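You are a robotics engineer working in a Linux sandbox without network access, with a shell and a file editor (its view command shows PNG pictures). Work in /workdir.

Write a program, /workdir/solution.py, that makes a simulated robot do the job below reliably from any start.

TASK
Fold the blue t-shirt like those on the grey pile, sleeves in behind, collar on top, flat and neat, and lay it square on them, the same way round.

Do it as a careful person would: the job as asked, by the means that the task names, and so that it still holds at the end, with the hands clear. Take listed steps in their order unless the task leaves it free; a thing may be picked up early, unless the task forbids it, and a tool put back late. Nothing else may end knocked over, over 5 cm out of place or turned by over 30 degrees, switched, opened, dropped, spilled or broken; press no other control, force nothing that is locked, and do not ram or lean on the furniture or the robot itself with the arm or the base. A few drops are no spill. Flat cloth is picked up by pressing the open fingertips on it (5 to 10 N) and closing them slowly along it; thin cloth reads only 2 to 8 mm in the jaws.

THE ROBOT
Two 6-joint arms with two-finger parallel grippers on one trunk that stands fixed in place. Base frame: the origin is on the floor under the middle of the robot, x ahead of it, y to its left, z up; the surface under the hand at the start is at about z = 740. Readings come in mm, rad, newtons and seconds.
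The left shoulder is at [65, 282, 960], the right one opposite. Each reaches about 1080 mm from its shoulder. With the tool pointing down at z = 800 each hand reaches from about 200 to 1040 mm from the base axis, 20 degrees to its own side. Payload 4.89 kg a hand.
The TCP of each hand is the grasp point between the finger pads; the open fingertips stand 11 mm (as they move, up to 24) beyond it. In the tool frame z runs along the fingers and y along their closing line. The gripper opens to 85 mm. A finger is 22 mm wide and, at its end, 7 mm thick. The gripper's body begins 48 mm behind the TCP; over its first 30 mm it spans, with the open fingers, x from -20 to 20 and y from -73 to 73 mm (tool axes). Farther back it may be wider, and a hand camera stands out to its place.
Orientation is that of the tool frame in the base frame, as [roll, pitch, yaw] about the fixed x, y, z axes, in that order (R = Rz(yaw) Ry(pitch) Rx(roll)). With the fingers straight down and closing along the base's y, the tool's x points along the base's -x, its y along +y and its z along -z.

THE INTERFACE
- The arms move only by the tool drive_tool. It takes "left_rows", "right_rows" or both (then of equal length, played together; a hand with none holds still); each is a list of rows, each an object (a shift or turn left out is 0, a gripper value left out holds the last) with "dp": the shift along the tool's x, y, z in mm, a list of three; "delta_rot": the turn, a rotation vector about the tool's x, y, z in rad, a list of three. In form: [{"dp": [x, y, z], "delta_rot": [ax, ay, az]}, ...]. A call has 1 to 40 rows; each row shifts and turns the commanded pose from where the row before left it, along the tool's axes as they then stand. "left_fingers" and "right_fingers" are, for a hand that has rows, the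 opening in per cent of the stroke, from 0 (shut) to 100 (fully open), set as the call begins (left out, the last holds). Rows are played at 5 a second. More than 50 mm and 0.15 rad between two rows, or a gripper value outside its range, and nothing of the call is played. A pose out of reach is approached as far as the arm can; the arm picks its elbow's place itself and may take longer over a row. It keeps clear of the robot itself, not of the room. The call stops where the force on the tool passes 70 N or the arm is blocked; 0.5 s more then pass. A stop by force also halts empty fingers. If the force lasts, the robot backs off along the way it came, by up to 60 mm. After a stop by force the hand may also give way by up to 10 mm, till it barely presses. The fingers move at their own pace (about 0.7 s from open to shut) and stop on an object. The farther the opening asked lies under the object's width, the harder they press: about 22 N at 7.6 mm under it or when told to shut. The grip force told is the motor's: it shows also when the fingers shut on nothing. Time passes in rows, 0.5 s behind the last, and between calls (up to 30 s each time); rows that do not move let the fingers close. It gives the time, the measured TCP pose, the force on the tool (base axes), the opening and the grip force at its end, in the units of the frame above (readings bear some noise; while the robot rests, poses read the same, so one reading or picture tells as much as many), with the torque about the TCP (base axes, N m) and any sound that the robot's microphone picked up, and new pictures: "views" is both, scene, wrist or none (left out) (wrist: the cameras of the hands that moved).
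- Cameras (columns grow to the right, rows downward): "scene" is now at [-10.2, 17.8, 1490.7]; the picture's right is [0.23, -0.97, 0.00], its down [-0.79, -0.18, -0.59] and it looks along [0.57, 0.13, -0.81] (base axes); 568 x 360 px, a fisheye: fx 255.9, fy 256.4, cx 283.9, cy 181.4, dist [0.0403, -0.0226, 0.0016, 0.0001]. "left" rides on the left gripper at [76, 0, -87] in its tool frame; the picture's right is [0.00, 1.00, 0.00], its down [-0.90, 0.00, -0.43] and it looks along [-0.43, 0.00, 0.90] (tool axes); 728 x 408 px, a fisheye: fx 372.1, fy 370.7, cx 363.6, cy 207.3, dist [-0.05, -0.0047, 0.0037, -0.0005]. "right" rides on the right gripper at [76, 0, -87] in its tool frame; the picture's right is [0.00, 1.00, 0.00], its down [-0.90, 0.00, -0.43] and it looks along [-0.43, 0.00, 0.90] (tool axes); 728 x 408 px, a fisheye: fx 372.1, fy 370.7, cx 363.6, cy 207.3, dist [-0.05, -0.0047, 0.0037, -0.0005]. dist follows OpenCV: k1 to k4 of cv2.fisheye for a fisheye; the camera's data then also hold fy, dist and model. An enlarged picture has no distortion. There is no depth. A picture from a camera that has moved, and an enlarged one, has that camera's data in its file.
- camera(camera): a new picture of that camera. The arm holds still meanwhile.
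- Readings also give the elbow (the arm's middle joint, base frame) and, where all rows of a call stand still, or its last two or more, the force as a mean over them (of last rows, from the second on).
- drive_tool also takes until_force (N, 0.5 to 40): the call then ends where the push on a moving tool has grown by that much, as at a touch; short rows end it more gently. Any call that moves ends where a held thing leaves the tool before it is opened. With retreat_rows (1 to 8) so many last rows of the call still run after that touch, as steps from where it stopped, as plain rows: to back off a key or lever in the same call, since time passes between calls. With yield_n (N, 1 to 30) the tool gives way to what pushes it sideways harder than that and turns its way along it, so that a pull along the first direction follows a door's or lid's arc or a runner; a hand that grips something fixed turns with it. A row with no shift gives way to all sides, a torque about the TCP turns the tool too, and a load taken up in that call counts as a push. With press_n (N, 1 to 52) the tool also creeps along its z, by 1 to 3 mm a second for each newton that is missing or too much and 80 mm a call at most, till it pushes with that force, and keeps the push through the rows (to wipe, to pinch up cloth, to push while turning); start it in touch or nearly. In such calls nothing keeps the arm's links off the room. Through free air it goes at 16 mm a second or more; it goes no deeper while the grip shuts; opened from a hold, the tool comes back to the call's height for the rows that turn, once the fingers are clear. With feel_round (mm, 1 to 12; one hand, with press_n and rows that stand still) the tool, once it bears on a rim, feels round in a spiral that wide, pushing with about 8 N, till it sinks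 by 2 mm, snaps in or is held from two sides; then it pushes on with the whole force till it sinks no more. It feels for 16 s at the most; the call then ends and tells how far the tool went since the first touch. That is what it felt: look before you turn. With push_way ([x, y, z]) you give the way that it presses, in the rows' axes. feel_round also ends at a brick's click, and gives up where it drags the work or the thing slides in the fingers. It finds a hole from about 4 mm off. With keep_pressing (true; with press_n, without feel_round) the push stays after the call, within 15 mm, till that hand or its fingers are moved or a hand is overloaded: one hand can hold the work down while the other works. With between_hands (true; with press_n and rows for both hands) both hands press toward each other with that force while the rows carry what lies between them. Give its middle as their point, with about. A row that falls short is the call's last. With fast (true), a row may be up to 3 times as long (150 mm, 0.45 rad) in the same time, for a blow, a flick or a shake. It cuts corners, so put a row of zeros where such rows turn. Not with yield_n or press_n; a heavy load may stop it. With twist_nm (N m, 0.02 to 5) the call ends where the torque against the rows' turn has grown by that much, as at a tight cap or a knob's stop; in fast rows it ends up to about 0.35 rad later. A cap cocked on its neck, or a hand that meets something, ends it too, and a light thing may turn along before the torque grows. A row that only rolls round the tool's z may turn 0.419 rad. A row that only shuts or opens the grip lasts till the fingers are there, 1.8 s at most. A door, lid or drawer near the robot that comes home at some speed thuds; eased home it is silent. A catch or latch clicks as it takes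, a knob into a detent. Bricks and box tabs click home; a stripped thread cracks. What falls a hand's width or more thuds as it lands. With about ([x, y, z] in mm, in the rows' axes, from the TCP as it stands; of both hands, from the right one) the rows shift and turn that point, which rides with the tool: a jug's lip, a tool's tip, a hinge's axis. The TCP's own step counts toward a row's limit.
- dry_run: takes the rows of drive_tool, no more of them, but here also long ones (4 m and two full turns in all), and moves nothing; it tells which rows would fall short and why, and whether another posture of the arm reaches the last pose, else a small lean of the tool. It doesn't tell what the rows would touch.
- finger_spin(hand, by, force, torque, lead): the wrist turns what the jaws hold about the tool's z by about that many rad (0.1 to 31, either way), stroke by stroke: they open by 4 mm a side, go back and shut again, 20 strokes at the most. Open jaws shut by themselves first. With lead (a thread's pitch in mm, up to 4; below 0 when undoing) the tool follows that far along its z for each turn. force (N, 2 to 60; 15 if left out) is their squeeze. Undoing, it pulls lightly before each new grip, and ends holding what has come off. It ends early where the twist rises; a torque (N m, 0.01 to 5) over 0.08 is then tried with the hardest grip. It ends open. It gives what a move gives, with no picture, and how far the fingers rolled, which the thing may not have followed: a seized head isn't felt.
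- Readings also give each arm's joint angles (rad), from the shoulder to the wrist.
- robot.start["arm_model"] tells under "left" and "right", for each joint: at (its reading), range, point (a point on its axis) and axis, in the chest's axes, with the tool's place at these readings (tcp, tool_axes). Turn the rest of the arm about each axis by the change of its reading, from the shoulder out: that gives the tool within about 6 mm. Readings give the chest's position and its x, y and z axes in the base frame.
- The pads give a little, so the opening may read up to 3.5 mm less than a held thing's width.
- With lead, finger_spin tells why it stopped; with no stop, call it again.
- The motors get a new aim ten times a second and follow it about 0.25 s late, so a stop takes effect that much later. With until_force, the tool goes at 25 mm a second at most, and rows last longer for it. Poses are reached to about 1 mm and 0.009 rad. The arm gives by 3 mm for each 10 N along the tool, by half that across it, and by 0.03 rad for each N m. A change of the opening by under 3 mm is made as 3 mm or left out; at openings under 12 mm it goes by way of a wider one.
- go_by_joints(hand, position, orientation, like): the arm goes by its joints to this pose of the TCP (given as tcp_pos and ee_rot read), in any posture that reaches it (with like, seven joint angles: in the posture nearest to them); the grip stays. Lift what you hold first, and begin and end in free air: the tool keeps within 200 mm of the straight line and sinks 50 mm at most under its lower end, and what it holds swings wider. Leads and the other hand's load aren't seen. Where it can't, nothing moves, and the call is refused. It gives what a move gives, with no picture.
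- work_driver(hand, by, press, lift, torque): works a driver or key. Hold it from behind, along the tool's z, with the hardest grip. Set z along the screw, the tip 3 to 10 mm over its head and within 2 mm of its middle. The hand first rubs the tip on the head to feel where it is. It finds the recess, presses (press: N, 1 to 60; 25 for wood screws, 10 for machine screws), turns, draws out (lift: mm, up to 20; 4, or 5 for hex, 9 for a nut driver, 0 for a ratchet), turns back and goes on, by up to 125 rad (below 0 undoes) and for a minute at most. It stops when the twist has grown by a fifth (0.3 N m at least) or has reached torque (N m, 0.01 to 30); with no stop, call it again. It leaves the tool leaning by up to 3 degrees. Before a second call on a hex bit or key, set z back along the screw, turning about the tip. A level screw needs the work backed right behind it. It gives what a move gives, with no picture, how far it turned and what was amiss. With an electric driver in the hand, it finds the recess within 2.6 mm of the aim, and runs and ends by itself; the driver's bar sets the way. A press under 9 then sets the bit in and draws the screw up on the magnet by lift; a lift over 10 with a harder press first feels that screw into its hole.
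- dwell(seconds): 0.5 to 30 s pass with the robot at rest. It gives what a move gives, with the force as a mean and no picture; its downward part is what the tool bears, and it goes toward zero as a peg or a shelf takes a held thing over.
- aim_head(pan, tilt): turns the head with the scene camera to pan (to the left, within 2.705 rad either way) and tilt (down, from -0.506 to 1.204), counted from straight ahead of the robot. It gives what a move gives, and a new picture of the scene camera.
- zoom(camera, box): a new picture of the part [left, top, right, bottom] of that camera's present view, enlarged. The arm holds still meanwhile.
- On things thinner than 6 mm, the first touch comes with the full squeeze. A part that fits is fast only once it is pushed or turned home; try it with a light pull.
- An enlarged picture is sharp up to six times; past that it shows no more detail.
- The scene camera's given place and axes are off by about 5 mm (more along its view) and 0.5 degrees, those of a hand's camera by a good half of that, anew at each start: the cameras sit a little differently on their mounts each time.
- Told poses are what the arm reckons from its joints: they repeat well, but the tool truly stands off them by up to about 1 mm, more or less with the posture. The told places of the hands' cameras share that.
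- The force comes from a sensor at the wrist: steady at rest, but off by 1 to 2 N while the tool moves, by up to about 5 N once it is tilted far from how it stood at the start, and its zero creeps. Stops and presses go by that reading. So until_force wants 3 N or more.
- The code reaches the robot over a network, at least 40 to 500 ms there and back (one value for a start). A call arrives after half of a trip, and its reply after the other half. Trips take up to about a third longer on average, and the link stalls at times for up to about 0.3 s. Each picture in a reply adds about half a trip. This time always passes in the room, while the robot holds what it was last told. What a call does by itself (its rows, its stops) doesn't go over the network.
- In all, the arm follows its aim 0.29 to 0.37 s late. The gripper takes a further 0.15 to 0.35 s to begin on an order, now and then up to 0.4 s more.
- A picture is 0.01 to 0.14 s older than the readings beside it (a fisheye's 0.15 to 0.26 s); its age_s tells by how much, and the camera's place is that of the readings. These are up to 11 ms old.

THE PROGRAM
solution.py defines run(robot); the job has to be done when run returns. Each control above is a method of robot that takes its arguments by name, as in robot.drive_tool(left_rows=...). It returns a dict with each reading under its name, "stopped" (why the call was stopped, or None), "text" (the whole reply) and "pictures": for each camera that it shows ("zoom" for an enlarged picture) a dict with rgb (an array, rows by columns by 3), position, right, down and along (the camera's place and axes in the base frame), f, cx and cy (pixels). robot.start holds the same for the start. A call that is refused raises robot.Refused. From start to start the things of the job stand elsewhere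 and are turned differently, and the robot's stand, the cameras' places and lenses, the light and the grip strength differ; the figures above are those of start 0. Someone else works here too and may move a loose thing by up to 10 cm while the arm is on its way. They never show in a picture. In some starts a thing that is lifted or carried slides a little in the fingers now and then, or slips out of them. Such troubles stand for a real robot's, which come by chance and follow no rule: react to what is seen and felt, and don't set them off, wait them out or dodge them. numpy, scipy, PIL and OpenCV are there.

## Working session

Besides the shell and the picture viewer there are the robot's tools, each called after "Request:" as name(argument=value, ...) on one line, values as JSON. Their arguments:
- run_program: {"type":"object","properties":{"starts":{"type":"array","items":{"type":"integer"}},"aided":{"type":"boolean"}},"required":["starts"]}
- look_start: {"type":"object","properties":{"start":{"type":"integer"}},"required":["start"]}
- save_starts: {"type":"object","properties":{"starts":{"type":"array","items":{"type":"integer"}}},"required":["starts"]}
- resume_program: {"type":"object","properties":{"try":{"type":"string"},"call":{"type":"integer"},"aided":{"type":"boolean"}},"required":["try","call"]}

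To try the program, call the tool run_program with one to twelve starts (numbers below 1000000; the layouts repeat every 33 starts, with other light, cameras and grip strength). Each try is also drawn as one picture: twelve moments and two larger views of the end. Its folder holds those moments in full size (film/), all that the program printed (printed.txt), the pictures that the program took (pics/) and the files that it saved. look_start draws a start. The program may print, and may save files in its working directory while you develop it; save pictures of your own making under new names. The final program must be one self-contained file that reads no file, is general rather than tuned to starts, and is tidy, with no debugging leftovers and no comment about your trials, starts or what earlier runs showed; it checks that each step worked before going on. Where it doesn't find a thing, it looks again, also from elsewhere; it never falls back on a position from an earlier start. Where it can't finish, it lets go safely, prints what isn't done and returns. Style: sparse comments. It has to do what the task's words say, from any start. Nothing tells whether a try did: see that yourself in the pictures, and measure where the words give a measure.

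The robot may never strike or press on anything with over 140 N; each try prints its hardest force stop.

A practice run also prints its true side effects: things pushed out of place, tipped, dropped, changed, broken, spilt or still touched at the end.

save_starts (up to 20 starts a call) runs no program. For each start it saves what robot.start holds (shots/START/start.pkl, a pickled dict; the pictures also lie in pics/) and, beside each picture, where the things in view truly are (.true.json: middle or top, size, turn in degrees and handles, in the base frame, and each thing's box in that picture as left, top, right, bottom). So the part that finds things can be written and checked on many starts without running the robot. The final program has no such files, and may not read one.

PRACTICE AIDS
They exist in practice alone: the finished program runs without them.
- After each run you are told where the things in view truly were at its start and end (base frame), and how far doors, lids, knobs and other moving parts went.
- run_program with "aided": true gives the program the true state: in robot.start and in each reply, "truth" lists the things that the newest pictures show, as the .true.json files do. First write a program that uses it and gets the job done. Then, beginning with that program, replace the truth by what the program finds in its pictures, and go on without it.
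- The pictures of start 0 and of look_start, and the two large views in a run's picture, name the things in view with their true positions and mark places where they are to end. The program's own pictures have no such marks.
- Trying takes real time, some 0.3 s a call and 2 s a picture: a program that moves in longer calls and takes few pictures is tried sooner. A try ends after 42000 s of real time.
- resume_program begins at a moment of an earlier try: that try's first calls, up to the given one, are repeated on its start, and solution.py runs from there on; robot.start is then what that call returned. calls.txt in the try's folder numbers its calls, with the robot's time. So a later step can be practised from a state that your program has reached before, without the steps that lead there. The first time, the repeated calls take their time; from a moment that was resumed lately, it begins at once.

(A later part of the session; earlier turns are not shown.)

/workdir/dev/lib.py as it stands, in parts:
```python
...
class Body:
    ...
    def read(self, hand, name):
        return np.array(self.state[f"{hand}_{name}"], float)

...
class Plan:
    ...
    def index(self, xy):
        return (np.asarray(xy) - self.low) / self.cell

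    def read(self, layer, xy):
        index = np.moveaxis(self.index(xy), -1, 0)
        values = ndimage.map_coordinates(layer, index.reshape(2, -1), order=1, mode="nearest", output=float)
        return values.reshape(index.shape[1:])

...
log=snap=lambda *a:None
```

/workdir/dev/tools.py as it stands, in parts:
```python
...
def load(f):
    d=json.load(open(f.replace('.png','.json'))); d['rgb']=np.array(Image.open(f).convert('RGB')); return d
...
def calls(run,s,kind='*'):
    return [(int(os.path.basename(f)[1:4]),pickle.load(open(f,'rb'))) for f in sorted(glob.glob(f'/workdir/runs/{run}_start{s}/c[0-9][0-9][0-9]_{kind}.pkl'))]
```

Request:
run_program(starts=[96,97,71,67,69,70,72,79,84,91,94,98], aided=true)

```text
start 96: the program ran to its end; ended at 860 s after 302 calls; force stops 0; side effects: work shirt on the floor; picture: runs/027_start96/film.png
truly, at the start (base frame, mm): blue work t-shirt middle [787.0, 198.0, 779.0], its own corners (two of the hem, then the upper outer ends) [[688.0, 286.0, 742.0], [751.0, 233.0, 742.0], [749.0, 140.0, 741.0], [759.0, 341.0, 741.0]], the middle of its top edge [895.0, 143.0, 742.0], 14% lying open; folded work t-shirt middle [853.0, -223.0, 769.0], turned -100.0 degrees
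truly, at the end (base frame, mm): blue work t-shirt middle [372.0, 39.0, 44.0], its own corners (two of the hem, then the upper outer ends) [[392.0, 91.0, 1.0], [291.0, 10.0, 1.0], [385.0, -65.0, 4.0], [413.0, 54.0, 79.0]], the middle of its top edge [341.0, -42.0, 37.0], 11% lying open
END Hopeless('the blue shirt or the table was not found') snaps 28 pile home True

start 97: the program ran to its end; ended at 788 s after 289 calls; force stops 0; side effects: none; picture: runs/027_start97/film.png
truly, at the start (base frame, mm): blue work t-shirt middle [734.0, -321.0, 779.0], its own corners (two of the hem, then the upper outer ends) [[628.0, -241.0, 742.0], [696.0, -289.0, 742.0], [700.0, -382.0, 741.0], [696.0, -181.0, 741.0]], the middle of its top edge [846.0, -368.0, 742.0], 14% lying open
truly, at the end (base frame, mm): blue work t-shirt middle [830.0, -645.0, 791.0], its own corners (two of the hem, then the upper outer ends) [[988.0, -634.0, 794.0], [938.0, -774.0, 784.0], [904.0, -699.0, 784.0], [918.0, -670.0, 793.0]], the middle of its top edge [998.0, -708.0, 781.0], 28% lying open
END its size is off snaps 31 pile home True

start 71: the program ran to its end; ended at 864 s after 320 calls; force stops 0; side effects: none; picture: runs/027_start71/film.png
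truly, at the start (base frame, mm): blue work t-shirt middle [774.0, -152.0, 779.0], its own corners (two of the hem, then the upper outer ends) [[652.0, -100.0, 742.0], [729.0, -129.0, 742.0], [757.0, -219.0, 741.0], [702.0, -25.0, 741.0]], the middle of its top edge [894.0, -169.0, 742.0], 14% lying open
truly, at the end (base frame, mm): blue work t-shirt middle [844.0, -567.0, 790.0], its own corners (two of the hem, then the upper outer ends) [[993.0, -528.0, 783.0], [964.0, -640.0, 784.0], [943.0, -568.0, 791.0], [935.0, -613.0, 797.0]], the middle of its top edge [1031.0, -566.0, 779.0], 30% lying open
END its size is off snaps 31 pile home True

start 67: the program ran to its end; ended at 790 s after 305 calls; force stops 0; side effects: none; picture: runs/027_start67/film.png
truly, at the start (base frame, mm): blue work t-shirt middle [515.0, -427.0, 779.0], its own corners (two of the hem, then the upper outer ends) [[382.0, -427.0, 742.0], [465.0, -424.0, 742.0], [525.0, -496.0, 741.0], [399.0, -338.0, 741.0]], the middle of its top edge [632.0, -397.0, 742.0], 14% lying open; white washing tub middle [685.0, 190.0, 775.0], turned -4.0 degrees; folded work t-shirt middle [514.0, -903.0, 769.0], turned -84.0 degrees
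truly, at the end (base frame, mm): blue work t-shirt middle [502.0, -923.0, 791.0], its own corners (two of the hem, then the upper outer ends) [[636.0, -866.0, 784.0], [636.0, -968.0, 782.0], [582.0, -899.0, 784.0], [607.0, -938.0, 795.0]], the middle of its top edge [684.0, -878.0, 781.0], 29% lying open
END None snaps 32 pile home True

start 69: the program ran to its end; ended at 675 s after 255 calls; force stops 0; side effects: none; picture: runs/027_start69/film.png
truly, at the start (base frame, mm): blue work t-shirt middle [741.0, 239.0, 779.0], its own corners (two of the hem, then the upper outer ends) [[641.0, 327.0, 742.0], [705.0, 274.0, 742.0], [703.0, 181.0, 741.0], [713.0, 382.0, 741.0]], the middle of its top edge [849.0, 184.0, 742.0], 14% lying open; folded work t-shirt middle [763.0, -231.0, 769.0], turned -88.0 degrees; folded work t-shirt middle [779.0, -224.0, 749.0], turned -90.0 degrees
truly, at the end (base frame, mm): blue work t-shirt middle [749.0, -213.0, 790.0], its own corners (two of the hem, then the upper outer ends) [[895.0, -175.0, 784.0], [888.0, -277.0, 787.0], [846.0, -228.0, 784.0], [835.0, -255.0, 794.0]], the middle of its top edge [931.0, -193.0, 781.0], 29% lying open
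END None snaps 26 pile home True

start 70: the program ran to its end; ended at 742 s after 293 calls; force stops 0; side effects: none; picture: runs/027_start70/film.png
truly, at the start (base frame, mm): blue work t-shirt middle [672.0, 48.0, 779.0], its own corners (two of the hem, then the upper outer ends) [[545.0, 87.0, 742.0], [625.0, 65.0, 742.0], [662.0, -21.0, 741.0], [588.0, 166.0, 741.0]], the middle of its top edge [794.0, 43.0, 742.0], 14% lying open; folded work t-shirt middle [663.0, -364.0, 769.0], turned -91.0 degrees; folded work t-shirt middle [680.0, -362.0, 749.0], turned -94.0 degrees
truly, at the end (base frame, mm): blue work t-shirt middle [666.0, -360.0, 791.0], its own corners (two of the hem, then the upper outer ends) [[808.0, -289.0, 781.0], [813.0, -403.0, 788.0], [760.0, -306.0, 792.0], [746.0, -341.0, 784.0]], the middle of its top edge [847.0, -350.0, 782.0], 28% lying open
END None snaps 30 pile home True

start 72: the program ran to its end; ended at 698 s after 281 calls; force stops 0; side effects: none; picture: runs/027_start72/film.png
truly, at the start (base frame, mm): blue work t-shirt middle [529.0, 138.0, 779.0], its own corners (two of the hem, then the upper outer ends) [[434.0, 231.0, 742.0], [495.0, 175.0, 742.0], [487.0, 82.0, 741.0], [509.0, 282.0, 741.0]], the middle of its top edge [633.0, 77.0, 742.0], 14% lying open; folded work t-shirt middle [510.0, -376.0, 769.0], turned -85.0 degrees; folded work t-shirt middle [525.0, -366.0, 749.0], turned -88.0 degrees
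truly, at the end (base frame, mm): blue work t-shirt middle [513.0, -368.0, 791.0], its own corners (two of the hem, then the upper outer ends) [[653.0, -326.0, 788.0], [660.0, -422.0, 790.0], [621.0, -334.0, 790.0], [581.0, -381.0, 784.0]], the middle of its top edge [694.0, -360.0, 781.0], 28% lying open
END its size is off snaps 31 pile home True

start 79: the program ran to its end; ended at 883 s after 348 calls; force stops 0; side effects: none; picture: runs/027_start79/film.png
truly, at the start (base frame, mm): blue work t-shirt middle [672.0, -4.0, 779.0], its own corners (two of the hem, then the upper outer ends) [[561.0, 69.0, 742.0], [632.0, 26.0, 742.0], [643.0, -67.0, 741.0], [624.0, 133.0, 741.0]], the middle of its top edge [787.0, -42.0, 742.0], 14% lying open; folded work t-shirt middle [746.0, -445.0, 769.0], turned -88.0 degrees; folded work t-shirt middle [763.0, -439.0, 749.0], turned -91.0 degrees
truly, at the end (base frame, mm): blue work t-shirt middle [870.0, -29.0, 748.0], its own corners (two of the hem, then the upper outer ends) [[983.0, 351.0, 745.0], [706.0, 33.0, 746.0], [916.0, -357.0, 760.0], [700.0, 215.0, 743.0]], the middle of its top edge [697.0, -163.0, 742.0], 47% lying open
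END it could not be folded and laid on the pile snaps 33 pile home True

start 84: the program ran to its end; ended at 645 s after 258 calls; force stops 0; side effects: none; picture: runs/027_start84/film.png
truly, at the start (base frame, mm): blue work t-shirt middle [550.0, 72.0, 779.0], its own corners (two of the hem, then the upper outer ends) [[442.0, 148.0, 742.0], [511.0, 103.0, 742.0], [519.0, 10.0, 741.0], [507.0, 210.0, 741.0]], the middle of its top edge [663.0, 28.0, 742.0], 14% lying open; folded work t-shirt middle [568.0, -343.0, 769.0], turned -96.0 degrees; folded work t-shirt middle [584.0, -345.0, 749.0], turned -98.0 degrees
truly, at the end (base frame, mm): blue work t-shirt middle [564.0, -333.0, 790.0], its own corners (two of the hem, then the upper outer ends) [[680.0, -317.0, 782.0], [702.0, -410.0, 785.0], [667.0, -315.0, 802.0], [655.0, -345.0, 785.0]], the middle of its top edge [748.0, -359.0, 779.0], 29% lying open
END None snaps 27 pile home True

start 91: the program ran to its end; ended at 673 s after 274 calls; force stops 0; side effects: none; picture: runs/027_start91/film.png
truly, at the start (base frame, mm): blue work t-shirt middle [493.0, 185.0, 779.0], its own corners (two of the hem, then the upper outer ends) [[400.0, 278.0, 742.0], [460.0, 222.0, 742.0], [452.0, 129.0, 741.0], [474.0, 329.0, 741.0]], the middle of its top edge [598.0, 123.0, 742.0], 14% lying open; folded work t-shirt middle [571.0, -209.0, 769.0], turned -94.0 degrees; folded work t-shirt middle [587.0, -211.0, 749.0], turned -97.0 degrees
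truly, at the end (base frame, mm): blue work t-shirt middle [573.0, -190.0, 790.0], its own corners (two of the hem, then the upper outer ends) [[706.0, -157.0, 790.0], [700.0, -252.0, 788.0], [657.0, -179.0, 788.0], [684.0, -210.0, 788.0]], the middle of its top edge [760.0, -207.0, 778.0], 30% lying open
END its size is off snaps 29 pile home True

start 94: the program ran to its end; ended at 775 s after 316 calls; force stops 0; side effects: none; picture: runs/027_start94/film.png
truly, at the start (base frame, mm): blue work t-shirt middle [607.0, -89.0, 779.0], its own corners (two of the hem, then the upper outer ends) [[481.0, -50.0, 742.0], [560.0, -71.0, 742.0], [597.0, -158.0, 741.0], [523.0, 30.0, 741.0]], the middle of its top edge [729.0, -94.0, 742.0], 14% lying open; folded work t-shirt middle [640.0, -497.0, 769.0], turned -68.0 degrees; folded work t-shirt middle [649.0, -493.0, 749.0], turned -71.0 degrees
truly, at the end (base frame, mm): blue work t-shirt middle [639.0, -487.0, 790.0], its own corners (two of the hem, then the upper outer ends) [[719.0, -411.0, 787.0], [783.0, -489.0, 783.0], [766.0, -454.0, 789.0], [713.0, -440.0, 785.0]], the middle of its top edge [806.0, -400.0, 775.0], 31% lying open
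END its size is off snaps 33 pile home True

start 98: the program ran to its end; ended at 722 s after 285 calls; force stops 0; side effects: none; picture: runs/027_start98/film.png
truly, at the start (base frame, mm): blue work t-shirt middle [437.0, 68.0, 779.0], its own corners (two of the hem, then the upper outer ends) [[346.0, 164.0, 742.0], [405.0, 106.0, 742.0], [394.0, 13.0, 741.0], [422.0, 213.0, 741.0]], the middle of its top edge [540.0, 3.0, 742.0], 14% lying open; folded work t-shirt middle [534.0, -312.0, 769.0], turned -77.0 degrees; folded work t-shirt middle [547.0, -300.0, 749.0], turned -80.0 degrees
truly, at the end (base frame, mm): blue work t-shirt middle [519.0, -292.0, 791.0], its own corners (two of the hem, then the upper outer ends) [[648.0, -235.0, 781.0], [640.0, -354.0, 787.0], [586.0, -283.0, 784.0], [625.0, -278.0, 786.0]], the middle of its top edge [701.0, -234.0, 781.0], 31% lying open
END its size is off snaps 30 pile home True
```

```bash
cd /workdir && cat dev/ch.py && python dev/ch.py 027 96 97 71 67 69 70 72 79 84 91 94 98 | cut -c1-420
```

```text
"""ch.py run starts: one compact line a start"""
import sys,re
for s in sys.argv[2:]:
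    out=[]
    for l in open(f'/workdir/runs/{sys.argv[1]}_start{s}/log.txt'):
        w=l.split()
        if not w: continue
        if w[0]=='SNAP' and w[2]=='fit': k=w[1]
        elif w[0]=='merit': out.append(f'|{k}:{w[1][1:]}/{w[3]}')
        elif w[0]=='span': out.append('D' if int(w[1])>680 else '')
        elif w[0]=='side': out.append('F' if w[3]=='True' else '1' if '212.0' not in l else 'S')
        elif w[0]=='tuck': out.append('2')
        elif w[0]=='carry': out.append(' C')
        elif w[0]=='PROFILE': out.append(' '+l[8:l.index(']')+1].replace('  ',' '))
        elif w[0]=='folded':
            m=re.search(r'size (\d+) (\d+) ext (\d+) (\d+) fill ([\d.]+) notch (\S+) peaks (.*)',l); out.append(f' {m[1]}/{m[3]}x{m[4]} f{m[5][1:4]} n{m[6]} p{" ".join(m[7].split()).replace(".","")}')
        elif w[0]=='PLACED': out.append(' E'+' '.join(l[13:].split()).replace('.',''))
        elif w[0] in('AGAIN','REDO','OUT','MORE','END'): out.append(' '+' '.join(w)[:48].replace('the ','')+';')
    print(s,''.join(out))
96 |2:.28/61|3:.33/108|4:.24/101D|5:.56/202F|6:.42/227S|7:.41/248S|8:.62/2961|9:.53/2592 261/275x695 f.91 n15 p[ 67 -90] C [271 280 294 307 306] 291/308x376 f.87 n18 p[ 71 -79] REDO its size is off;|13:.3/101|14:.29/78|15:.32/98D|16:.46/246S|17:.52/2731|18:.47/2472 251/272x693 f.89 n21 p[ 82 -72] C [256 269 278 281 288] 273/289x376 f.89 n16 p[ 76 -49] C [265 275 292 315 317] 286/321x368 f.84 n9 p[ 97 -40] E[ 4 28 10 
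97 |2:.31/64|3:.24/113|4:.33/108D|5:.57/221S AGAIN shirt is not where it was seen;|6:.57/221S AGAIN shirt slipped from fingers;|7:.59/222S AGAIN shirt is not where it was seen;|8:.59/222|9:.31/107|10:.24/122D|11:.46/192F|12:.32/175F AGAIN shirt is not where it was seen;|13:.33/175F AGAIN shirt slipped from fingers;|14:.36/172F AGAIN shirt is not where it was seen;|15:.32/172 AGAIN shirt slipped from fingers;|16:.33/1
71 |2:.32/61|3:.31/105|4:.29/114D|5:.23/262|6:.3/100D|7:.38/237S|8:.51/2421|9:.56/2612 264/286x689 f.89 n22 p[ 60 -90] C [237 273 282 283 287] 279/288x384 f.88 n20 p[ 75 -75] C [270 271 283 300 298] 280/300x367 f.89 n13 p[ 85 -66] E[ 9 5 11 -17] ang -11 REDO FORCED;|15:.25/107|16:.33/89|17:.24/104D|18:.25/264 AGAIN shirt is not where it was seen;|19:.26/264|20:.34/106D|21:.56/219S|22:.55/259S|23:.57/3091|24:.65/2602 
67 |2:.3/59|3:.23/109|4:.41/127D|5:.72/232SS|6:.51/2931|7:.49/257S|8:.64/3191|9:.58/2672 268/275x704 f.93 n17 p[ 73 -66] C [264 284 293 298 306] 289/306x367 f.87 n16 p[ 79 -57] C [279 283 301 324 334] 295/334x359 f.84 n13 p[ 81 -63] E[ 30 19 9 -16] ang 28 REDO FORCED;|15:.35/123|16:.33/90|17:.27/110D|18:.26/270|19:.22/113 AGAIN fingertips do not bear on cloth;|20:.2/114D|21:.66/229F|22:.53/2951|23:.68/2672 253/266x69
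69 |2:.26/60|3:.23/120|4:.29/108D|5:.33/157F|6:.46/278S|7:.71/2971|8:.52/2542 268/275x693 f.94 n15 p[ 62 -92] C [265 271 285 288 288] 278/293x373 f.90 n13 p[ 50 -87] C [280 288 300 309 304] 291/309x369 f.90 n12 p[ 56 -88] E[ 7 16 8 -10] ang -03 REDO FORCED;|14:.28/119|15:.31/68|16:.25/108D|17:.56/206F|18:.49/2931|19:.71/2632 258/283x695 f.88 n19 p[ 73 -79] C [268 273 280 284 282] 278/285x372 f.92 n16 p[ 80 -55] C [27
70 |2:.3/59|3:.24/100|4:.23/123D|5:.41/171F|6:.44/295S|7:.71/3071|8:.57/2622 257/272x703 f.91 n20 p[ 75 -72] C [271 275 280 281 278] 274/286x376 f.90 n18 p[ 88 -60] C [267 272 283 298 297] 278/299x368 f.88 n15 p[ 96 -50] E[ 1 12 11 -15] ang -04 REDO FORCED;|14:.32/107|15:.28/84|16:.28/99D|17:.27/254|18:.26/98D|19:.25/256|20:.39/115D|21:.53/217F|22:.54/2941|23:.67/2572 258/266x691 f.93 n16 p[ 78 -70] C [253 263 269 27
72 |2:.27/57|3:.22/112|4:.22/116D|5:.63/209F|6:.51/280S|7:.58/3081|8:.57/2612 259/276x705 f.90 n21 p[ 86 -68] C [266 279 292 300 286] 286/302x363 f.88 n17 p[ 76 -71] C [262 266 286 293 304] 277/305x359 f.86 n14 p[ 83 -51] E[ 16 4 2 -15] ang -09 REDO FORCED;|14:.3/113 AGAIN something is in fingers' way;|15:.3/113 AGAIN something is in fingers' way;|16:.29/113|17:.28/67|18:.27/73|19:.28/105D|20:.29/218F|21:.55/3071|22:
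79 |2:.31/60|3:.32/128|4:.29/134D|5:.63/214F|6:.46/234S AGAIN shirt is not where it was seen;|7:.46/234S|8:.41/3001|9:.7/2761|10:.56/2722 267/282x700 f.92 n17 p[ 69 -94] C [269 285 292 292 285] 286/295x369 f.89 n20 p[ 79 -69] C [271 285 304 317 320] 296/321x366 f.87 n19 p[ 82 -71] E[ 19 15 12 -13] ang 16 REDO FORCED;|16:.31/118|17:.36/88|18:.24/106D|19:.22/272|20:.32/105D|21:.27/294|22:.23/91D|23:.53/215F|24:.44/173S
84 |2:.3/54|3:.23/95|4:.33/98|5:.23/90D|6:.19/129|7:.28/136D|8:.33/192F|9:.26/147|10:.26/104|11:.33/117D|12:.36/184F|13:.26/151|14:.2/112|15:.29/118D|16:.24/170|17:.28/81|18:.49/306F|19:.6/2931|20:.69/2482 253/266x679 f.93 n15 p[ 76 -70] C [258 270 283 276 278] 268/297x381 f.86 n17 p[ 62 -78] C [272 284 285 287 291] 283/294x369 f.91 n17 p[ 70 -74] E[ -4 10 14 -13] ang -13 [281 295 286 294 299] 288/304x370 f.89 n17 p[
91 |2:.27/54|3:.28/123|4:.3/125D|5:.52/201F|6:.5/281S|7:.67/2921|8:.46/2411|9:.59/248S|10:.49/290S|11:.59/2881|12:.6/248|13:.27/107|14:.22/123|15:.25/109|16:.37/178F|17:.22/174|18:.33/94|19:.28/83|20:.54/255F|21:.65/3011|22:.69/2642 257/265x696 f.94 n19 p[ 73 -79] C [263 275 285 296 304] 283/304x377 f.88 n17 p[ 70 -78] C [262 282 292 307 316] 286/316x372 f.86 n14 p[ 65 -86] E[ 22 9 12 -15] ang 14 [262 282 293 306 316
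94 |2:.31/56|3:.25/105|4:.26/115D|5:.61/195F|6:.42/207S|7:.42/222S|8:.4/242S|9:.63/292S|10:.56/2921|11:.62/2511|12:.55/255|13:.33/112|14:.36/112D|15:.21/153 AGAIN shirt is not where it was seen;|16:.22/153|17:.37/81|18:.25/140|19:.33/107D|20:.27/269|21:.28/85D|22:.3/113|23:.25/123D|24:.63/226F|25:.49/2821|26:.71/2552 262/270x688 f.93 n17 p[ 78 -66] C [259 277 291 299 289] 279/307x388 f.85 n16 p[ 78 -67] C [272 283 29
98 |2:.3/52|3:.25/119|4:.3/124D|5:.54/196F|6:.43/250S|7:.49/285S|8:.47/2921|9:.53/2351|10:.51/2512 261/279x690 f.90 n19 p[ 70 -82] C [266 281 297 296 301] 288/306x379 f.88 n16 p[ 61 -81] C [280 293 308 331 326] 301/332x382 f.86 n16 p[ 61 -82] E[20 27 8 2] ang 24 REDO FORCED;|16:.35/120 AGAIN something is in fingers' way;|17:.35/120|18:.39/125|19:.34/121D|20:.46/210S|21:.51/281S|22:.51/3061|23:.58/2532 261/272x686 f.9
```

```bash
cd /workdir && for s in 97 71 67 69 70 72 84 91 94 98; do echo "== $s"; grep -h "PROFILE\|PLACED\|REDO\|uncovered\|folded \|END\|AGAIN\|OUT OF\|size" runs/027_start$s/log.txt | grep -v "^    T" | cut -c1-150; done
```

```text
== 97
AGAIN the shirt is not where it was seen
AGAIN the shirt slipped from the fingers
AGAIN the shirt is not where it was seen
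AGAIN the shirt is not where it was seen
AGAIN the shirt slipped from the fingers
AGAIN the shirt is not where it was seen
AGAIN the shirt slipped from the fingers
   folded [ 798. -175.] [-0.03  1.  ] size 268 701 ext 280 710 fill 0.916 notch 19 peaks [ 72. -79.]
PROFILE [269 270 279 285 283] L [132 134 140 145 141] R [137 136 139 141 142]
   folded [774. 107.] [ 0.96 -0.28] size 276 368 ext 289 367 fill 0.912 notch 14 peaks [ 61. -86.]
PROFILE [278 285 297 314 321] L [142 144 146 155 160] R [137 142 151 159 161]
   folded [ 630. -236.] [ 0.93 -0.36] size 291 370 ext 322 368 fill 0.876 notch 15 peaks [ 69. -80.]
   uncovered [0. 0.]
PLACED edges [ 11.  24.   7. -10.] ang -1.3
PROFILE [288 295 309 321 321] L [144 148 152 158 154] R [143 148 157 163 167]
   folded [ 843. -641.] [ 0.95 -0.32] size 302 371 ext 326 370 fill 0.887 notch 14 peaks [ 64. -83.]
   uncovered [0. 0.]
END its size is off
== 71
   folded [846. -61.] [-0.01 -1.  ] size 264 680 ext 286 689 fill 0.891 notch 22 peaks [ 60. -90.]
PROFILE [237 273 282 283 287] L [ 98 133 140 143 143] R [139 140 142 139 144]
   folded [793.  89.] [ 1.   -0.07] size 279 376 ext 288 384 fill 0.881 notch 20 peaks [ 75. -75.]
PROFILE [270 271 283 300 298] L [136 138 141 146 146] R [133 132 142 154 152]
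   folded [ 664. -217.] [1. 0.] size 280 368 ext 300 367 fill 0.896 notch 13 peaks [ 85. -66.]
   uncovered [0. 0.]
PLACED edges [  9.   5.  11. -17.] ang -1.1
REDO FORCED
AGAIN the shirt is not where it was seen
   folded [751. -49.] [ 0.03 -1.  ] size 267 686 ext 276 687 fill 0.942 notch 14 peaks [ 81. -66.]
PROFILE [270 274 286 297 300] L [131 136 144 149 150] R [139 138 143 148 150]
   folded [792. 207.] [ 1.   -0.02] size 285 380 ext 302 384 fill 0.888 notch 17 peaks [ 91. -53.]
PROFILE [275 282 290 306 308] L [140 142 145 154 157] R [135 140 145 153 151]
   folded [ 664. -114.] [ 1.   -0.04] size 289 374 ext 310 371 fill 0.894 notch 9 peaks [ 99. -49.]
   uncovered [0. 0.]
PLACED edges [ 6. 17.  8. -9.] ang -0.9
PROFILE [286 293 302 318 317] L [146 148 151 158 158] R [140 145 151 160 159]
   folded [ 859. -564.] [ 1.   -0.06] size 300 377 ext 320 373 fill 0.895 notch 12 peaks [ 89. -59.]
   uncovered [0. 0.]
END its size is off
== 67
   folded [ 571. -347.] [-0.03  1.  ] size 268 699 ext 275 704 fill 0.939 notch 17 peaks [ 73. -66.]
PROFILE [264 284 293 298 306] L [130 144 146 146 150] R [134 140 147 152 156]
   folded [374.  95.] [0.05 1.  ] size 289 362 ext 306 367 fill 0.876 notch 16 peaks [ 79. -57.]
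PROFILE [279 283 301 324 334] L [145 142 151 160 166] R [133 142 150 164 168]
   folded [ 520. -343.] [0.98 0.18] size 295 361 ext 334 359 fill 0.847 notch 13 peaks [ 81. -63.]
   uncovered [0. 0.]
PLACED edges [ 30.  19.   9. -16.] ang 2.8
REDO FORCED
AGAIN the fingertips do not bear on the cloth
   folded [ 522. -350.] [ 0.03 -1.  ] size 253 690 ext 266 695 fill 0.925 notch 16 peaks [ 81. -75.]
   OUT OF REACH
   folded [ 489. -336.] [ 0.13 -0.99] size 256 690 ext 278 696 fill 0.903 notch 18 peaks [ 79. -72.]
PROFILE [254 268 278 284 276] L [123 131 136 143 141] R [131 137 142 142 135]
   folded [373.  18.] [0.01 1.  ] size 270 373 ext 287 376 fill 0.886 notch 14 peaks [ 86. -53.]
PROFILE [272 275 282 297 296] L [137 139 141 146 151] R [135 136 141 151 146]
   folded [ 512. -333.] [0.98 0.21] size 279 368 ext 301 365 fill 0.894 notch 10 peaks [ 84. -68.]
   uncovered [0. 0.]
PLACED edges [ 16.   2.   5. -12.] ang 2.8
PROFILE [276 284 296 308 309] L [136 143 148 152 157] R [140 141 148 156 152]
   folded [ 520. -914.] [0.97 0.24] size 290 372 ext 314 368 fill 0.883 notch 7 peaks [ 78. -72.]
   uncovered [0. 0.]
END None
== 69
   folded [763. 308.] [-0.02 -1.  ] size 268 687 ext 275 693 fill 0.942 notch 15 peaks [ 62. -92.]
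PROFILE [265 271 285 288 288] L [132 136 145 147 142] R [133 135 141 142 145]
   folded [731. 153.] [1.   0.01] size 278 374 ext 293 373 fill 0.904 notch 13 peaks [ 50. -87.]
PROFILE [280 288 300 309 304] L [141 145 151 156 153] R [139 143 150 153 151]
   folded [ 637. -163.] [1.   0.07] size 291 372 ext 309 369 fill 0.902 notch 12 peaks [ 56. -88.]
   uncovered [0. 0.]
PLACED edges [  7.  16.   8. -10.] ang -0.3
REDO FORCED
   folded [680. 286.] [-0.02 -1.  ] size 258 684 ext 283 695 fill 0.888 notch 19 peaks [ 73. -79.]
PROFILE [268 273 280 284 282] L [134 136 141 142 140] R [134 137 139 142 142]
   folded [730. 159.] [1.   0.01] size 278 371 ext 285 372 fill 0.923 notch 16 peaks [ 80. -55.]
PROFILE [272 278 287 300 306] L [141 139 142 151 157] R [131 139 145 150 150]
   folded [ 637. -162.] [1.   0.04] size 283 367 ext 307 365 fill 0.888 notch 11 peaks [ 97. -50.]
   uncovered [0. 0.]
PLACED edges [ 13.   9.  10. -14.] ang 0.9
PROFILE [274 282 289 299 304] L [143 143 144 149 153] R [131 140 145 150 151]
   folded [ 757. -214.] [1.   0.02] size 287 367 ext 304 365 fill 0.901 notch 10 peaks [ 98. -54.]
   uncovered [0. 0.]
END None
== 70
   folded [727.  96.] [-0.04 -1.  ] size 257 691 ext 272 703 fill 0.913 notch 20 peaks [ 75. -72.]
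PROFILE [271 275 280 281 278] L [137 137 141 143 137] R [134 137 138 139 141]
   folded [660. 216.] [ 1.   -0.06] size 274 371 ext 286 376 fill 0.904 notch 18 peaks [ 88. -60.]
PROFILE [267 272 283 298 297] L [134 134 140 147 146] R [132 138 143 151 152]
   folded [ 678. -100.] [1.   0.02] size 278 365 ext 299 368 fill 0.887 notch 15 peaks [ 96. -50.]
   uncovered [0. 0.]
PLACED edges [  1.  12.  11. -15.] ang -0.4
REDO FORCED
   folded [623. 112.] [0.04 1.  ] size 258 686 ext 266 691 fill 0.934 notch 16 peaks [ 78. -70.]
PROFILE [253 263 269 274 274] L [122 130 136 142 139] R [130 133 133 132 135]
   folded [661. 237.] [ 1.   -0.05] size 265 378 ext 277 383 fill 0.899 notch 18 peaks [ 73. -79.]
PROFILE [263 269 276 291 298] L [134 138 137 144 150] R [128 131 139 147 148]
   folded [677. -99.] [1.   0.08] size 274 369 ext 299 366 fill 0.885 notch 14 peaks [ 77. -70.]
   uncovered [0. 0.]
PLACED edges [  7.   6.   8. -12.] ang 0.7
PROFILE [263 280 284 301 305] L [129 143 140 150 152] R [134 137 144 151 153]
   folded [ 677. -357.] [1.   0.06] size 283 368 ext 305 367 fill 0.884 notch 15 peaks [ 76. -72.]
   uncovered [-1. 12.]
END None
== 72
   folded [571. 174.] [-0.05 -1.  ] size 259 697 ext 276 705 fill 0.907 notch 21 peaks [ 86. -68.]
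PROFILE [266 279 292 300 286] L [130 135 146 154 150] R [135 143 146 146 136]
   folded [561. 224.] [1.   0.06] size 286 361 ext 302 363 fill 0.882 notch 17 peaks [ 76. -71.]
PROFILE [262 266 286 293 304] L [129 130 142 149 153] R [133 136 143 144 150]
   folded [ 516. -103.] [1.   0.08] size 277 357 ext 305 359 fill 0.863 notch 14 peaks [ 83. -51.]
   uncovered [0. 0.]
PLACED edges [ 16.   4.   2. -15.] ang -0.9
REDO FORCED
AGAIN something is in the fingers' way
AGAIN something is in the fingers' way
   folded [523. 218.] [-0.02  1.  ] size 267 700 ext 285 714 fill 0.909 notch 19 peaks [ 79. -78.]
PROFILE [267 282 284 295 290] L [136 140 142 151 146] R [131 142 142 144 144]
   folded [564. 230.] [0.99 0.13] size 282 371 ext 296 371 fill 0.901 notch 11 peaks [ 60. -79.]
PROFILE [272 275 294 309 309] L [140 140 148 154 155] R [132 135 147 155 153]
   folded [ 527. -104.] [1.   0.05] size 288 364 ext 312 361 fill 0.886 notch 11 peaks [ 75. -65.]
   uncovered [0. 0.]
PLACED edges [  9.  18.   1. -15.] ang -1.7
PROFILE [281 288 304 317 318] L [144 146 153 157 159] R [137 141 151 160 159]
   folded [ 527. -361.] [1.   0.04] size 299 364 ext 320 362 fill 0.886 notch 12 peaks [ 70. -70.]
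   uncovered [0. 0.]
END its size is off
== 84
   folded [546. 114.] [0.01 1.  ] size 253 680 ext 266 679 fill 0.932 notch 15 peaks [ 76. -70.]
PROFILE [258 270 283 276 278] L [129 139 148 141 133] R [129 132 135 135 146]
   folded [590. 137.] [ 0.99 -0.14] size 268 380 ext 297 381 fill 0.866 notch 17 peaks [ 62. -78.]
PROFILE [272 284 285 287 291] L [140 142 141 145 149] R [133 142 144 142 142]
   folded [ 580. -221.] [ 1.   -0.08] size 283 369 ext 294 369 fill 0.914 notch 17 peaks [ 70. -74.]
   uncovered [0. 0.]
PLACED edges [ -4.  10.  14. -13.] ang -1.3
PROFILE [281 295 286 294 299] L [145 149 138 149 154] R [137 146 148 145 145]
   folded [ 582. -333.] [ 0.99 -0.11] size 288 369 ext 304 370 fill 0.898 notch 17 peaks [ 71. -77.]
   uncovered [0. 0.]
END None
== 91
   folded [519. 247.] [ 0.05 -1.  ] size 257 690 ext 265 696 fill 0.942 notch 19 peaks [ 73. -79.]
PROFILE [263 275 285 296 304] L [132 138 142 147 149] R [132 137 142 149 155]
   folded [558. 169.] [ 1.   -0.04] size 283 376 ext 304 377 fill 0.886 notch 17 peaks [ 70. -78.]
PROFILE [262 282 292 307 316] L [136 143 143 153 158] R [126 139 149 154 159]
   folded [ 586. -186.] [ 1.   -0.02] size 286 373 ext 316 372 fill 0.867 notch 14 peaks [ 65. -86.]
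   uncovered [0. 0.]
PLACED edges [ 22.   9.  12. -15.] ang 1.4
PROFILE [262 282 293 306 316] L [134 142 143 153 158] R [127 139 150 153 158]
   folded [ 586. -185.] [ 1.   -0.03] size 285 373 ext 316 371 fill 0.872 notch 13 peaks [ 66. -85.]
   uncovered [0. 0.]
END its size is off
== 94
AGAIN the shirt is not where it was seen
   folded [566.  90.] [0. 1.] size 262 683 ext 270 688 fill 0.935 notch 17 peaks [ 78. -66.]
PROFILE [259 277 291 299 289] L [125 139 151 152 139] R [133 139 140 147 150]
   folded [618.  44.] [0.94 0.35] size 279 383 ext 307 388 fill 0.858 notch 16 peaks [ 78. -67.]
PROFILE [272 283 297 313 317] L [142 144 148 155 160] R [131 138 149 157 157]
   folded [ 632. -293.] [0.91 0.41] size 292 371 ext 319 368 fill 0.876 notch 11 peaks [ 97. -46.]
   uncovered [0. 0.]
PLACED edges [ 13.  20.  14. -17.] ang 0.6
PROFILE [280 291 301 313 318] L [143 149 150 155 161] R [137 142 150 158 158]
   folded [ 648. -480.] [0.93 0.36] size 298 371 ext 319 373 fill 0.875 notch 12 peaks [ 97. -44.]
   uncovered [0. 0.]
END its size is off
== 98
   folded [578.  91.] [-0.01 -1.  ] size 261 682 ext 279 690 fill 0.905 notch 19 peaks [ 70. -82.]
PROFILE [266 281 297 296 301] L [135 138 146 153 149] R [131 143 151 143 152]
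   folded [538. 199.] [0.98 0.17] size 288 377 ext 306 379 fill 0.882 notch 16 peaks [ 61. -81.]
PROFILE [280 293 308 331 326] L [143 147 151 160 159] R [137 146 156 171 167]
   folded [ 531. -150.] [0.95 0.3 ] size 301 382 ext 332 382 fill 0.863 notch 16 peaks [ 61. -82.]
   uncovered [0. 0.]
PLACED edges [20. 27.  8.  2.] ang 2.4
REDO FORCED
AGAIN something is in the fingers' way
   folded [547.  96.] [ 0.03 -1.  ] size 261 683 ext 272 686 fill 0.934 notch 19 peaks [ 67. -84.]
PROFILE [272 275 277 284 294] L [133 135 139 144 150] R [139 140 137 140 145]
   folded [552. 177.] [0.99 0.15] size 278 377 ext 296 383 fill 0.885 notch 20 peaks [ 78. -66.]
PROFILE [286 292 309 315 311] L [141 148 152 156 157] R [145 144 157 159 155]
   folded [ 534. -144.] [0.96 0.3 ] size 303 373 ext 320 380 fill 0.876 notch 20 peaks [ 86. -64.]
   uncovered [0. 0.]
PLACED edges [ 24.  13.  16. -10.] ang 2.3
PROFILE [295 295 311 313 321] L [147 149 154 155 169] R [148 146 157 159 152]
   folded [ 537. -287.] [0.97 0.24] size 303 373 ext 331 378 fill 0.853 notch 19 peaks [ 91. -60.]
   uncovered [0. 0.]
END its size is off
```

```bash
cd /workdir && for s in 96 97 71 67 69 70 72 79 84 91 94 98; do echo -n "$s: "; grep "^#" runs/027_start$s/log.txt | tail -1 | grep -o "real.*"; done; ls -la --time-style=full-iso runs/027_start79/log.txt; cat dev/cal.py; python - <<'E'
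import pickle,glob
f=sorted(glob.glob('/workdir/runs/027_start71/c*_drive_tool.pkl'))[-1]
d=pickle.load(open(f,'rb')); print(f); 
for t in d['truth']: print({k:v for k,v in t.items()})
E
```

```text
96: real 3/13549 clock 859.6
97: real 2/11284 clock 787.5
71: real 3/12824 clock 863.9
67: real 3/13030 clock 789.5
69: real 2/10375 clock 675.1
70: real 2/11554 clock 741.6
72: real 2/11582 clock 697.8
79: real 2/13668 clock 882.4
84: real 2/11185 clock 645.3
91: real 2/11025 clock 672.6
94: real 2/13879 clock 774.9
98: real 2/11335 clock 721.8
-rw-r--r-- 1 agent agent 118924 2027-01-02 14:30:12.269059334 +0000 runs/027_start79/log.txt
import sys,re; from tools import *; import lib as S
for a in sys.argv[1:]:
    run,s=a.split(':'); d=f'/workdir/runs/{run}_start{s}'; L=open(d+'/log.txt').read()
    tops=[int(k) for k in re.findall(r'top at call (\d+)',L)]; last=None
    for n,c in calls(run,s,'drive_tool'):
        if not c['truth']: continue
        ps=[t for t in c['truth'] if 'folded' in t['name']]
        if ps: last=(n,ps)
        if n in tops[1:]:
            b=[t for t in c['truth'] if 'blue' in t['name']][0]; p=max(last[1],key=lambda t:t['centre'][2])
            pl=S.Place(np.array(p['centre'][:2]),S.way(np.radians(p['yaw']+90)))
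            pic=list(c['pictures'].values())[0]; sh=S.Plan(pic,pl.centre-330,pl.centre+330,787.).blue(); A,B=pl.own(sh.points)
            print(a,n,'pile@',last[0],p['centre'],p['yaw'],p['size'],len(last[1]),'| blue',np.round(pl.own(np.array(b['centre'][:2]))),'neck',np.round(pl.own(np.array(b['neck'][:2]))),b.get('size'),'top',b['top_z'],'seen',np.round([A.max(),A.min(),B.max(),B.min()]))
print(p); print(b)
/workdir/runs/027_start71/c320_drive_tool.pkl
{'name': 'blue work t-shirt', 'centre': [844.0, -567.0, 790.0], 'corners': [[670.0, -675.0, 803.0], [984.0, -742.0, 770.0], [1027.0, -431.0, 777.0], [686.0, -430.0, 793.0]], 'top_z': 817.0, 'own_corners': [[993.0, -528.0, 783.0], [964.0, -640.0, 784.0], [943.0, -568.0, 791.0], [935.0, -613.0, 797.0]], 'lies_open': 0.3, 'neck': [1031.0, -566.0, 779.0]}
```

```bash
cd /workdir && python dev/ch.py 027 96 97 71 67 69 70 72 79 84 91 94 98 | sed -E 's/ \[[0-9 ]+\]//g; s/ p\[[-0-9 ]+\]//g; s/ f\.[0-9]+ n[0-9]+//g; s/AGAIN/!/g; s/shirt is not where it was seen/moved/g; s/shirt slipped from fingers/slip/g'; cat dev/tops.py dev/seq.py dev/pick.py
```

```text
96 |2:.28/61|3:.33/108|4:.24/101D|5:.56/202F|6:.42/227S|7:.41/248S|8:.62/2961|9:.53/2592 261/275x695 C 291/308x376 REDO its size is off;|13:.3/101|14:.29/78|15:.32/98D|16:.46/246S|17:.52/2731|18:.47/2472 251/272x693 C 273/289x376 C 286/321x368 E[ 4 28 10 -13] ang -25 REDO its size is off;|24:.24/107|25:.28/83|26:.32/88D|27:.41/220S|28:.49/253S ! slip; END Hopeless('blue shirt or table was no;
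97 |2:.31/64|3:.24/113|4:.33/108D|5:.57/221S ! moved;|6:.57/221S ! slip;|7:.59/222S ! moved;|8:.59/222|9:.31/107|10:.24/122D|11:.46/192F|12:.32/175F ! moved;|13:.33/175F ! slip;|14:.36/172F ! moved;|15:.32/172 ! slip;|16:.33/172|17:.26/118|18:.25/153D|19:.27/213|20:.25/114D|21:.7/2641|22:.53/243S|23:.6/3211|24:.41/2662 268/280x710 C 276/289x367 C 291/322x368 E[ 11 24 7 -10] ang -13 302/326x370 END its size is off;
71 |2:.32/61|3:.31/105|4:.29/114D|5:.23/262|6:.3/100D|7:.38/237S|8:.51/2421|9:.56/2612 264/286x689 C 279/288x384 C 280/300x367 E[ 9 5 11 -17] ang -11 REDO FORCED;|15:.25/107|16:.33/89|17:.24/104D|18:.25/264 ! moved;|19:.26/264|20:.34/106D|21:.56/219S|22:.55/259S|23:.57/3091|24:.65/2602 267/276x687 C 285/302x384 C 289/310x371 E[ 6 17 8 -9] ang -09 300/320x373 END its size is off;
67 |2:.3/59|3:.23/109|4:.41/127D|5:.72/232SS|6:.51/2931|7:.49/257S|8:.64/3191|9:.58/2672 268/275x704 C 289/306x367 C 295/334x359 E[ 30 19 9 -16] ang 28 REDO FORCED;|15:.35/123|16:.33/90|17:.27/110D|18:.26/270|19:.22/113 ! fingertips do not bear on cloth;|20:.2/114D|21:.66/229F|22:.53/2951|23:.68/2672 253/266x695 OUT OF REACH;|24:.36/171S|25:.71/2672 256/278x696 C 270/287x376 C 279/301x365 E[ 16 2 5 -12] ang 28 290/314x368 END None;
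69 |2:.26/60|3:.23/120|4:.29/108D|5:.33/157F|6:.46/278S|7:.71/2971|8:.52/2542 268/275x693 C 278/293x373 C 291/309x369 E[ 7 16 8 -10] ang -03 REDO FORCED;|14:.28/119|15:.31/68|16:.25/108D|17:.56/206F|18:.49/2931|19:.71/2632 258/283x695 C 278/285x372 C 283/307x365 E[ 13 9 10 -14] ang 09 287/304x365 END None;
70 |2:.3/59|3:.24/100|4:.23/123D|5:.41/171F|6:.44/295S|7:.71/3071|8:.57/2622 257/272x703 C 274/286x376 C 278/299x368 E[ 1 12 11 -15] ang -04 REDO FORCED;|14:.32/107|15:.28/84|16:.28/99D|17:.27/254|18:.26/98D|19:.25/256|20:.39/115D|21:.53/217F|22:.54/2941|23:.67/2572 258/266x691 C 265/277x383 C 274/299x366 E[ 7 6 8 -12] ang 07 283/305x367 END None;
72 |2:.27/57|3:.22/112|4:.22/116D|5:.63/209F|6:.51/280S|7:.58/3081|8:.57/2612 259/276x705 C 286/302x363 C 277/305x359 E[ 16 4 2 -15] ang -09 REDO FORCED;|14:.3/113 ! something is in fingers' way;|15:.3/113 ! something is in fingers' way;|16:.29/113|17:.28/67|18:.27/73|19:.28/105D|20:.29/218F|21:.55/3071|22:.67/2641|23:.49/2781|24:.65/2752 267/285x714 C 282/296x371 C 288/312x361 E[ 9 18 1 -15] ang -17 299/320x362 END its size is off;
79 |2:.31/60|3:.32/128|4:.29/134D|5:.63/214F|6:.46/234S ! moved;|7:.46/234S|8:.41/3001|9:.7/2761|10:.56/2722 267/282x700 C 286/295x369 C 296/321x366 E[ 19 15 12 -13] ang 16 REDO FORCED;|16:.31/118|17:.36/88|18:.24/106D|19:.22/272|20:.32/105D|21:.27/294|22:.23/91D|23:.53/215F|24:.44/173S|25:.47/266S|26:.64/2951|27:.49/2671|28:.71/2811|29:.58/2801|30:.67/276|31:.21/95|32:.29/111D END it could not be folded and laid on pile;
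84 |2:.3/54|3:.23/95|4:.33/98|5:.23/90D|6:.19/129|7:.28/136D|8:.33/192F|9:.26/147|10:.26/104|11:.33/117D|12:.36/184F|13:.26/151|14:.2/112|15:.29/118D|16:.24/170|17:.28/81|18:.49/306F|19:.6/2931|20:.69/2482 253/266x679 C 268/297x381 C 283/294x369 E[ -4 10 14 -13] ang -13 288/304x370 END None;
91 |2:.27/54|3:.28/123|4:.3/125D|5:.52/201F|6:.5/281S|7:.67/2921|8:.46/2411|9:.59/248S|10:.49/290S|11:.59/2881|12:.6/248|13:.27/107|14:.22/123|15:.25/109|16:.37/178F|17:.22/174|18:.33/94|19:.28/83|20:.54/255F|21:.65/3011|22:.69/2642 257/265x696 C 283/304x377 C 286/316x372 E[ 22 9 12 -15] ang 14 285/316x371 END its size is off;
94 |2:.31/56|3:.25/105|4:.26/115D|5:.61/195F|6:.42/207S|7:.42/222S|8:.4/242S|9:.63/292S|10:.56/2921|11:.62/2511|12:.55/255|13:.33/112|14:.36/112D|15:.21/153 ! moved;|16:.22/153|17:.37/81|18:.25/140|19:.33/107D|20:.27/269|21:.28/85D|22:.3/113|23:.25/123D|24:.63/226F|25:.49/2821|26:.71/2552 262/270x688 C 279/307x388 C 292/319x368 E[ 13 20 14 -17] ang 06 298/319x373 END its size is off;
98 |2:.3/52|3:.25/119|4:.3/124D|5:.54/196F|6:.43/250S|7:.49/285S|8:.47/2921|9:.53/2351|10:.51/2512 261/279x690 C 288/306x379 C 301/332x382 E[20 27 8 2] ang 24 REDO FORCED;|16:.35/120 ! something is in fingers' way;|17:.35/120|18:.39/125|19:.34/121D|20:.46/210S|21:.51/281S|22:.51/3061|23:.58/2532 261/272x686 C 278/296x383 C 303/320x380 E[ 24 13 16 -10] ang 23 303/331x378 END its size is off;
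"""tops.py run starts : the wrist views of the packets"""
import sys,re; from tools import *
A=sys.argv[1:]; run=A[0]; ims=[]; names=[]
for s in A[1:]:
    d=f'/workdir/runs/{run}_start{s}'
    for k in re.findall(r'SNAP (\d+) top',open(d+'/log.txt').read()):
        ims.append(np.array(Image.open(f'{d}/v{int(k):02d}.png'))[25:275,45:255]); names.append(f'{s}:{k}')
grid(ims,'/workdir/pics/a.png',8,names)
"""seq.py run starts... [-s scale] : rows of the snapshots"""
import sys; from tools import *
A=sys.argv[1:]; sc=0.4; first=1
if '-s' in A: i=A.index('-s'); sc=float(A[i+1]); del A[i:i+2]
if '-f' in A: i=A.index('-f'); first=int(A[i+1]); del A[i:i+2]
run=A[0]; rows=[]
for s in A[1:]:
    fs=sorted(glob.glob(f'/workdir/runs/{run}_start{s}/v[0-9][0-9].png')); fs=fs[first-1:] if first>0 else fs[first:]
    ims=[Image.open(f) for f in fs]; ims=[i.resize((int(i.width*sc),int(i.height*sc)),Image.LANCZOS) for i in ims]
    r=Image.new('RGB',(sum(i.width+3 for i in ims),max(i.height for i in ims))); x=0
    for i,f in zip(ims,fs): r.paste(i,(x,0)); ImageDraw.Draw(r).text((x+2,1),f'{s}:{f[-6:-4]}',fill=(255,0,0),font_size=12); x+=i.width+3
    rows.append(r)
o=Image.new('RGB',(max(r.width for r in rows),sum(r.height+2 for r in rows))); y=0
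for r in rows: o.paste(r,(0,y)); y+=r.height+2
o.save('/workdir/pics/a.png'); print(o.size)
"""pick.py run S:K... [-s scale] [-c cols]"""
import sys; from tools import *
A=sys.argv[1:]; sc=1; cols=4
for f in ('-s','-c'):
    if f in A:
        i=A.index(f); v=float(A[i+1]); del A[i:i+2]
        if f=='-s': sc=v
        else: cols=int(v)
ims=[Image.open(f'/workdir/runs/{A[0]}_start{a.split(":")[0]}/v{int(a.split(":")[1]):02d}.png') for a in A[1:]]
ims=[i.resize((int(i.width*sc),int(i.height*sc)),Image.LANCZOS) for i in ims]; W=max(i.width for i in ims); H=max(i.height for i in ims)
o=Image.new('RGB',(W*min(cols,len(ims)),H*((len(ims)-1)//cols+1)))
for k,(i,a) in enumerate(zip(ims,A[1:])): o.paste(i,(W*(k%cols),H*(k//cols))); ImageDraw.Draw(o).text((W*(k%cols)+2,H*(k//cols)),a,fill=(255,0,0),font_size=14)
o.save('/workdir/pics/a.png'); print(o.size)
```

```bash
cd /workdir/dev && python tops.py 027 97 71 67 69 70 72 84 91 94 98 && cat > tr.py <<'E'
"""tr.py run starts: true bounding box of the packet at each top view"""
import sys,re; from tools import *; import lib as S
run=sys.argv[1]
for s in sys.argv[2:]:
    d=f'/workdir/runs/{run}_start{s}'; L=open(d+'/log.txt').read()
    tops=[int(k) for k in re.findall(r'top at call (\d+)',L)]; exts=re.findall(r'top at call \d+\n   folded.*size (\d+) (\d+) ext (\d+) (\d+)',L); out=[]
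    for n,c in calls(run,s,'drive_tool'):
        if n in tops and c['truth']:
            b=[t for t in c['truth'] if 'blue' in t['name']][0]; C=np.array(b['corners'])[:,:2]; e=np.linalg.norm(C-np.roll(C,1,0),axis=1).round().astype(int)
            out.append(f"{n}: sides {sorted(e.tolist())} top {b['top_z']:.0f} mine {exts[tops.index(n)][2:] if tops.index(n)<len(exts) else ''}")
    print(s,*out,sep='\n    ')
E
python tr.py 027 97 71 67 69 70 72 84 91 94 98
```

```text
97
    235: sides [253, 283, 318, 324] top 788 mine ('289', '367')
    267: sides [263, 301, 302, 312] top 819 mine ('322', '368')
    288: sides [262, 301, 303, 312] top 819 mine ('326', '370')
71
    109: sides [244, 289, 328, 347] top 779 mine ('288', '384')
    141: sides [255, 291, 320, 327] top 816 mine ('300', '367')
    272: sides [243, 284, 339, 350] top 783 mine ('302', '384')
    298: sides [245, 313, 321, 341] top 817 mine ('310', '371')
    319: sides [246, 314, 321, 341] top 817 mine ('320', '373')
67
    107: sides [259, 286, 316, 328] top 778 mine ('306', '367')
    127: sides [263, 299, 303, 315] top 818 mine ('334', '359')
    269: sides [249, 264, 334, 342] top 782 mine ('287', '376')
    289: sides [254, 290, 322, 322] top 823 mine ('301', '365')
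    304: sides [256, 291, 322, 322] top 823 mine ('314', '368')
69
    96: sides [262, 282, 329, 341] top 777 mine ('293', '373')
    123: sides [262, 290, 328, 332] top 815 mine ('309', '369')
    212: sides [261, 281, 333, 336] top 777 mine ('285', '372')
    239: sides [253, 304, 322, 329] top 816 mine ('307', '365')
    254: sides [254, 305, 322, 329] top 816 mine ('304', '365')
70
    104: sides [258, 274, 336, 336] top 778 mine ('286', '376')
    124: sides [263, 291, 328, 328] top 814 mine ('299', '368')
    257: sides [244, 265, 330, 336] top 778 mine ('277', '383')
    277: sides [252, 295, 320, 327] top 814 mine ('299', '366')
    292: sides [253, 295, 320, 327] top 814 mine ('305', '367')
72
    94: sides [257, 276, 307, 308] top 780 mine ('302', '363')
    114: sides [261, 281, 305, 313] top 817 mine ('305', '359')
    245: sides [248, 257, 323, 338] top 782 mine ('296', '371')
    265: sides [259, 301, 307, 315] top 820 mine ('312', '361')
    280: sides [259, 294, 313, 314] top 820 mine ('320', '362')
84
    222: sides [243, 276, 334, 351] top 780 mine ('297', '381')
    242: sides [245, 303, 323, 330] top 819 mine ('294', '369')
    257: sides [245, 304, 323, 330] top 819 mine ('304', '370')
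91
    249: sides [255, 298, 320, 341] top 778 mine ('304', '377')
    270: sides [257, 312, 324, 333] top 813 mine ('316', '372')
    273: sides [257, 312, 324, 333] top 813 mine ('316', '371')
94
    280: sides [247, 291, 340, 342] top 777 mine ('307', '388')
    300: sides [243, 323, 333, 335] top 815 mine ('319', '368')
    315: sides [251, 323, 324, 335] top 815 mine ('319', '373')
98
    124: sides [254, 298, 320, 329] top 787 mine ('306', '379')
    144: sides [252, 321, 322, 326] top 817 mine ('332', '382')
    255: sides [259, 303, 333, 339] top 779 mine ('296', '383')
    275: sides [265, 300, 325, 333] top 819 mine ('320', '380')
    284: sides [265, 305, 311, 335] top 819 mine ('331', '378')
```

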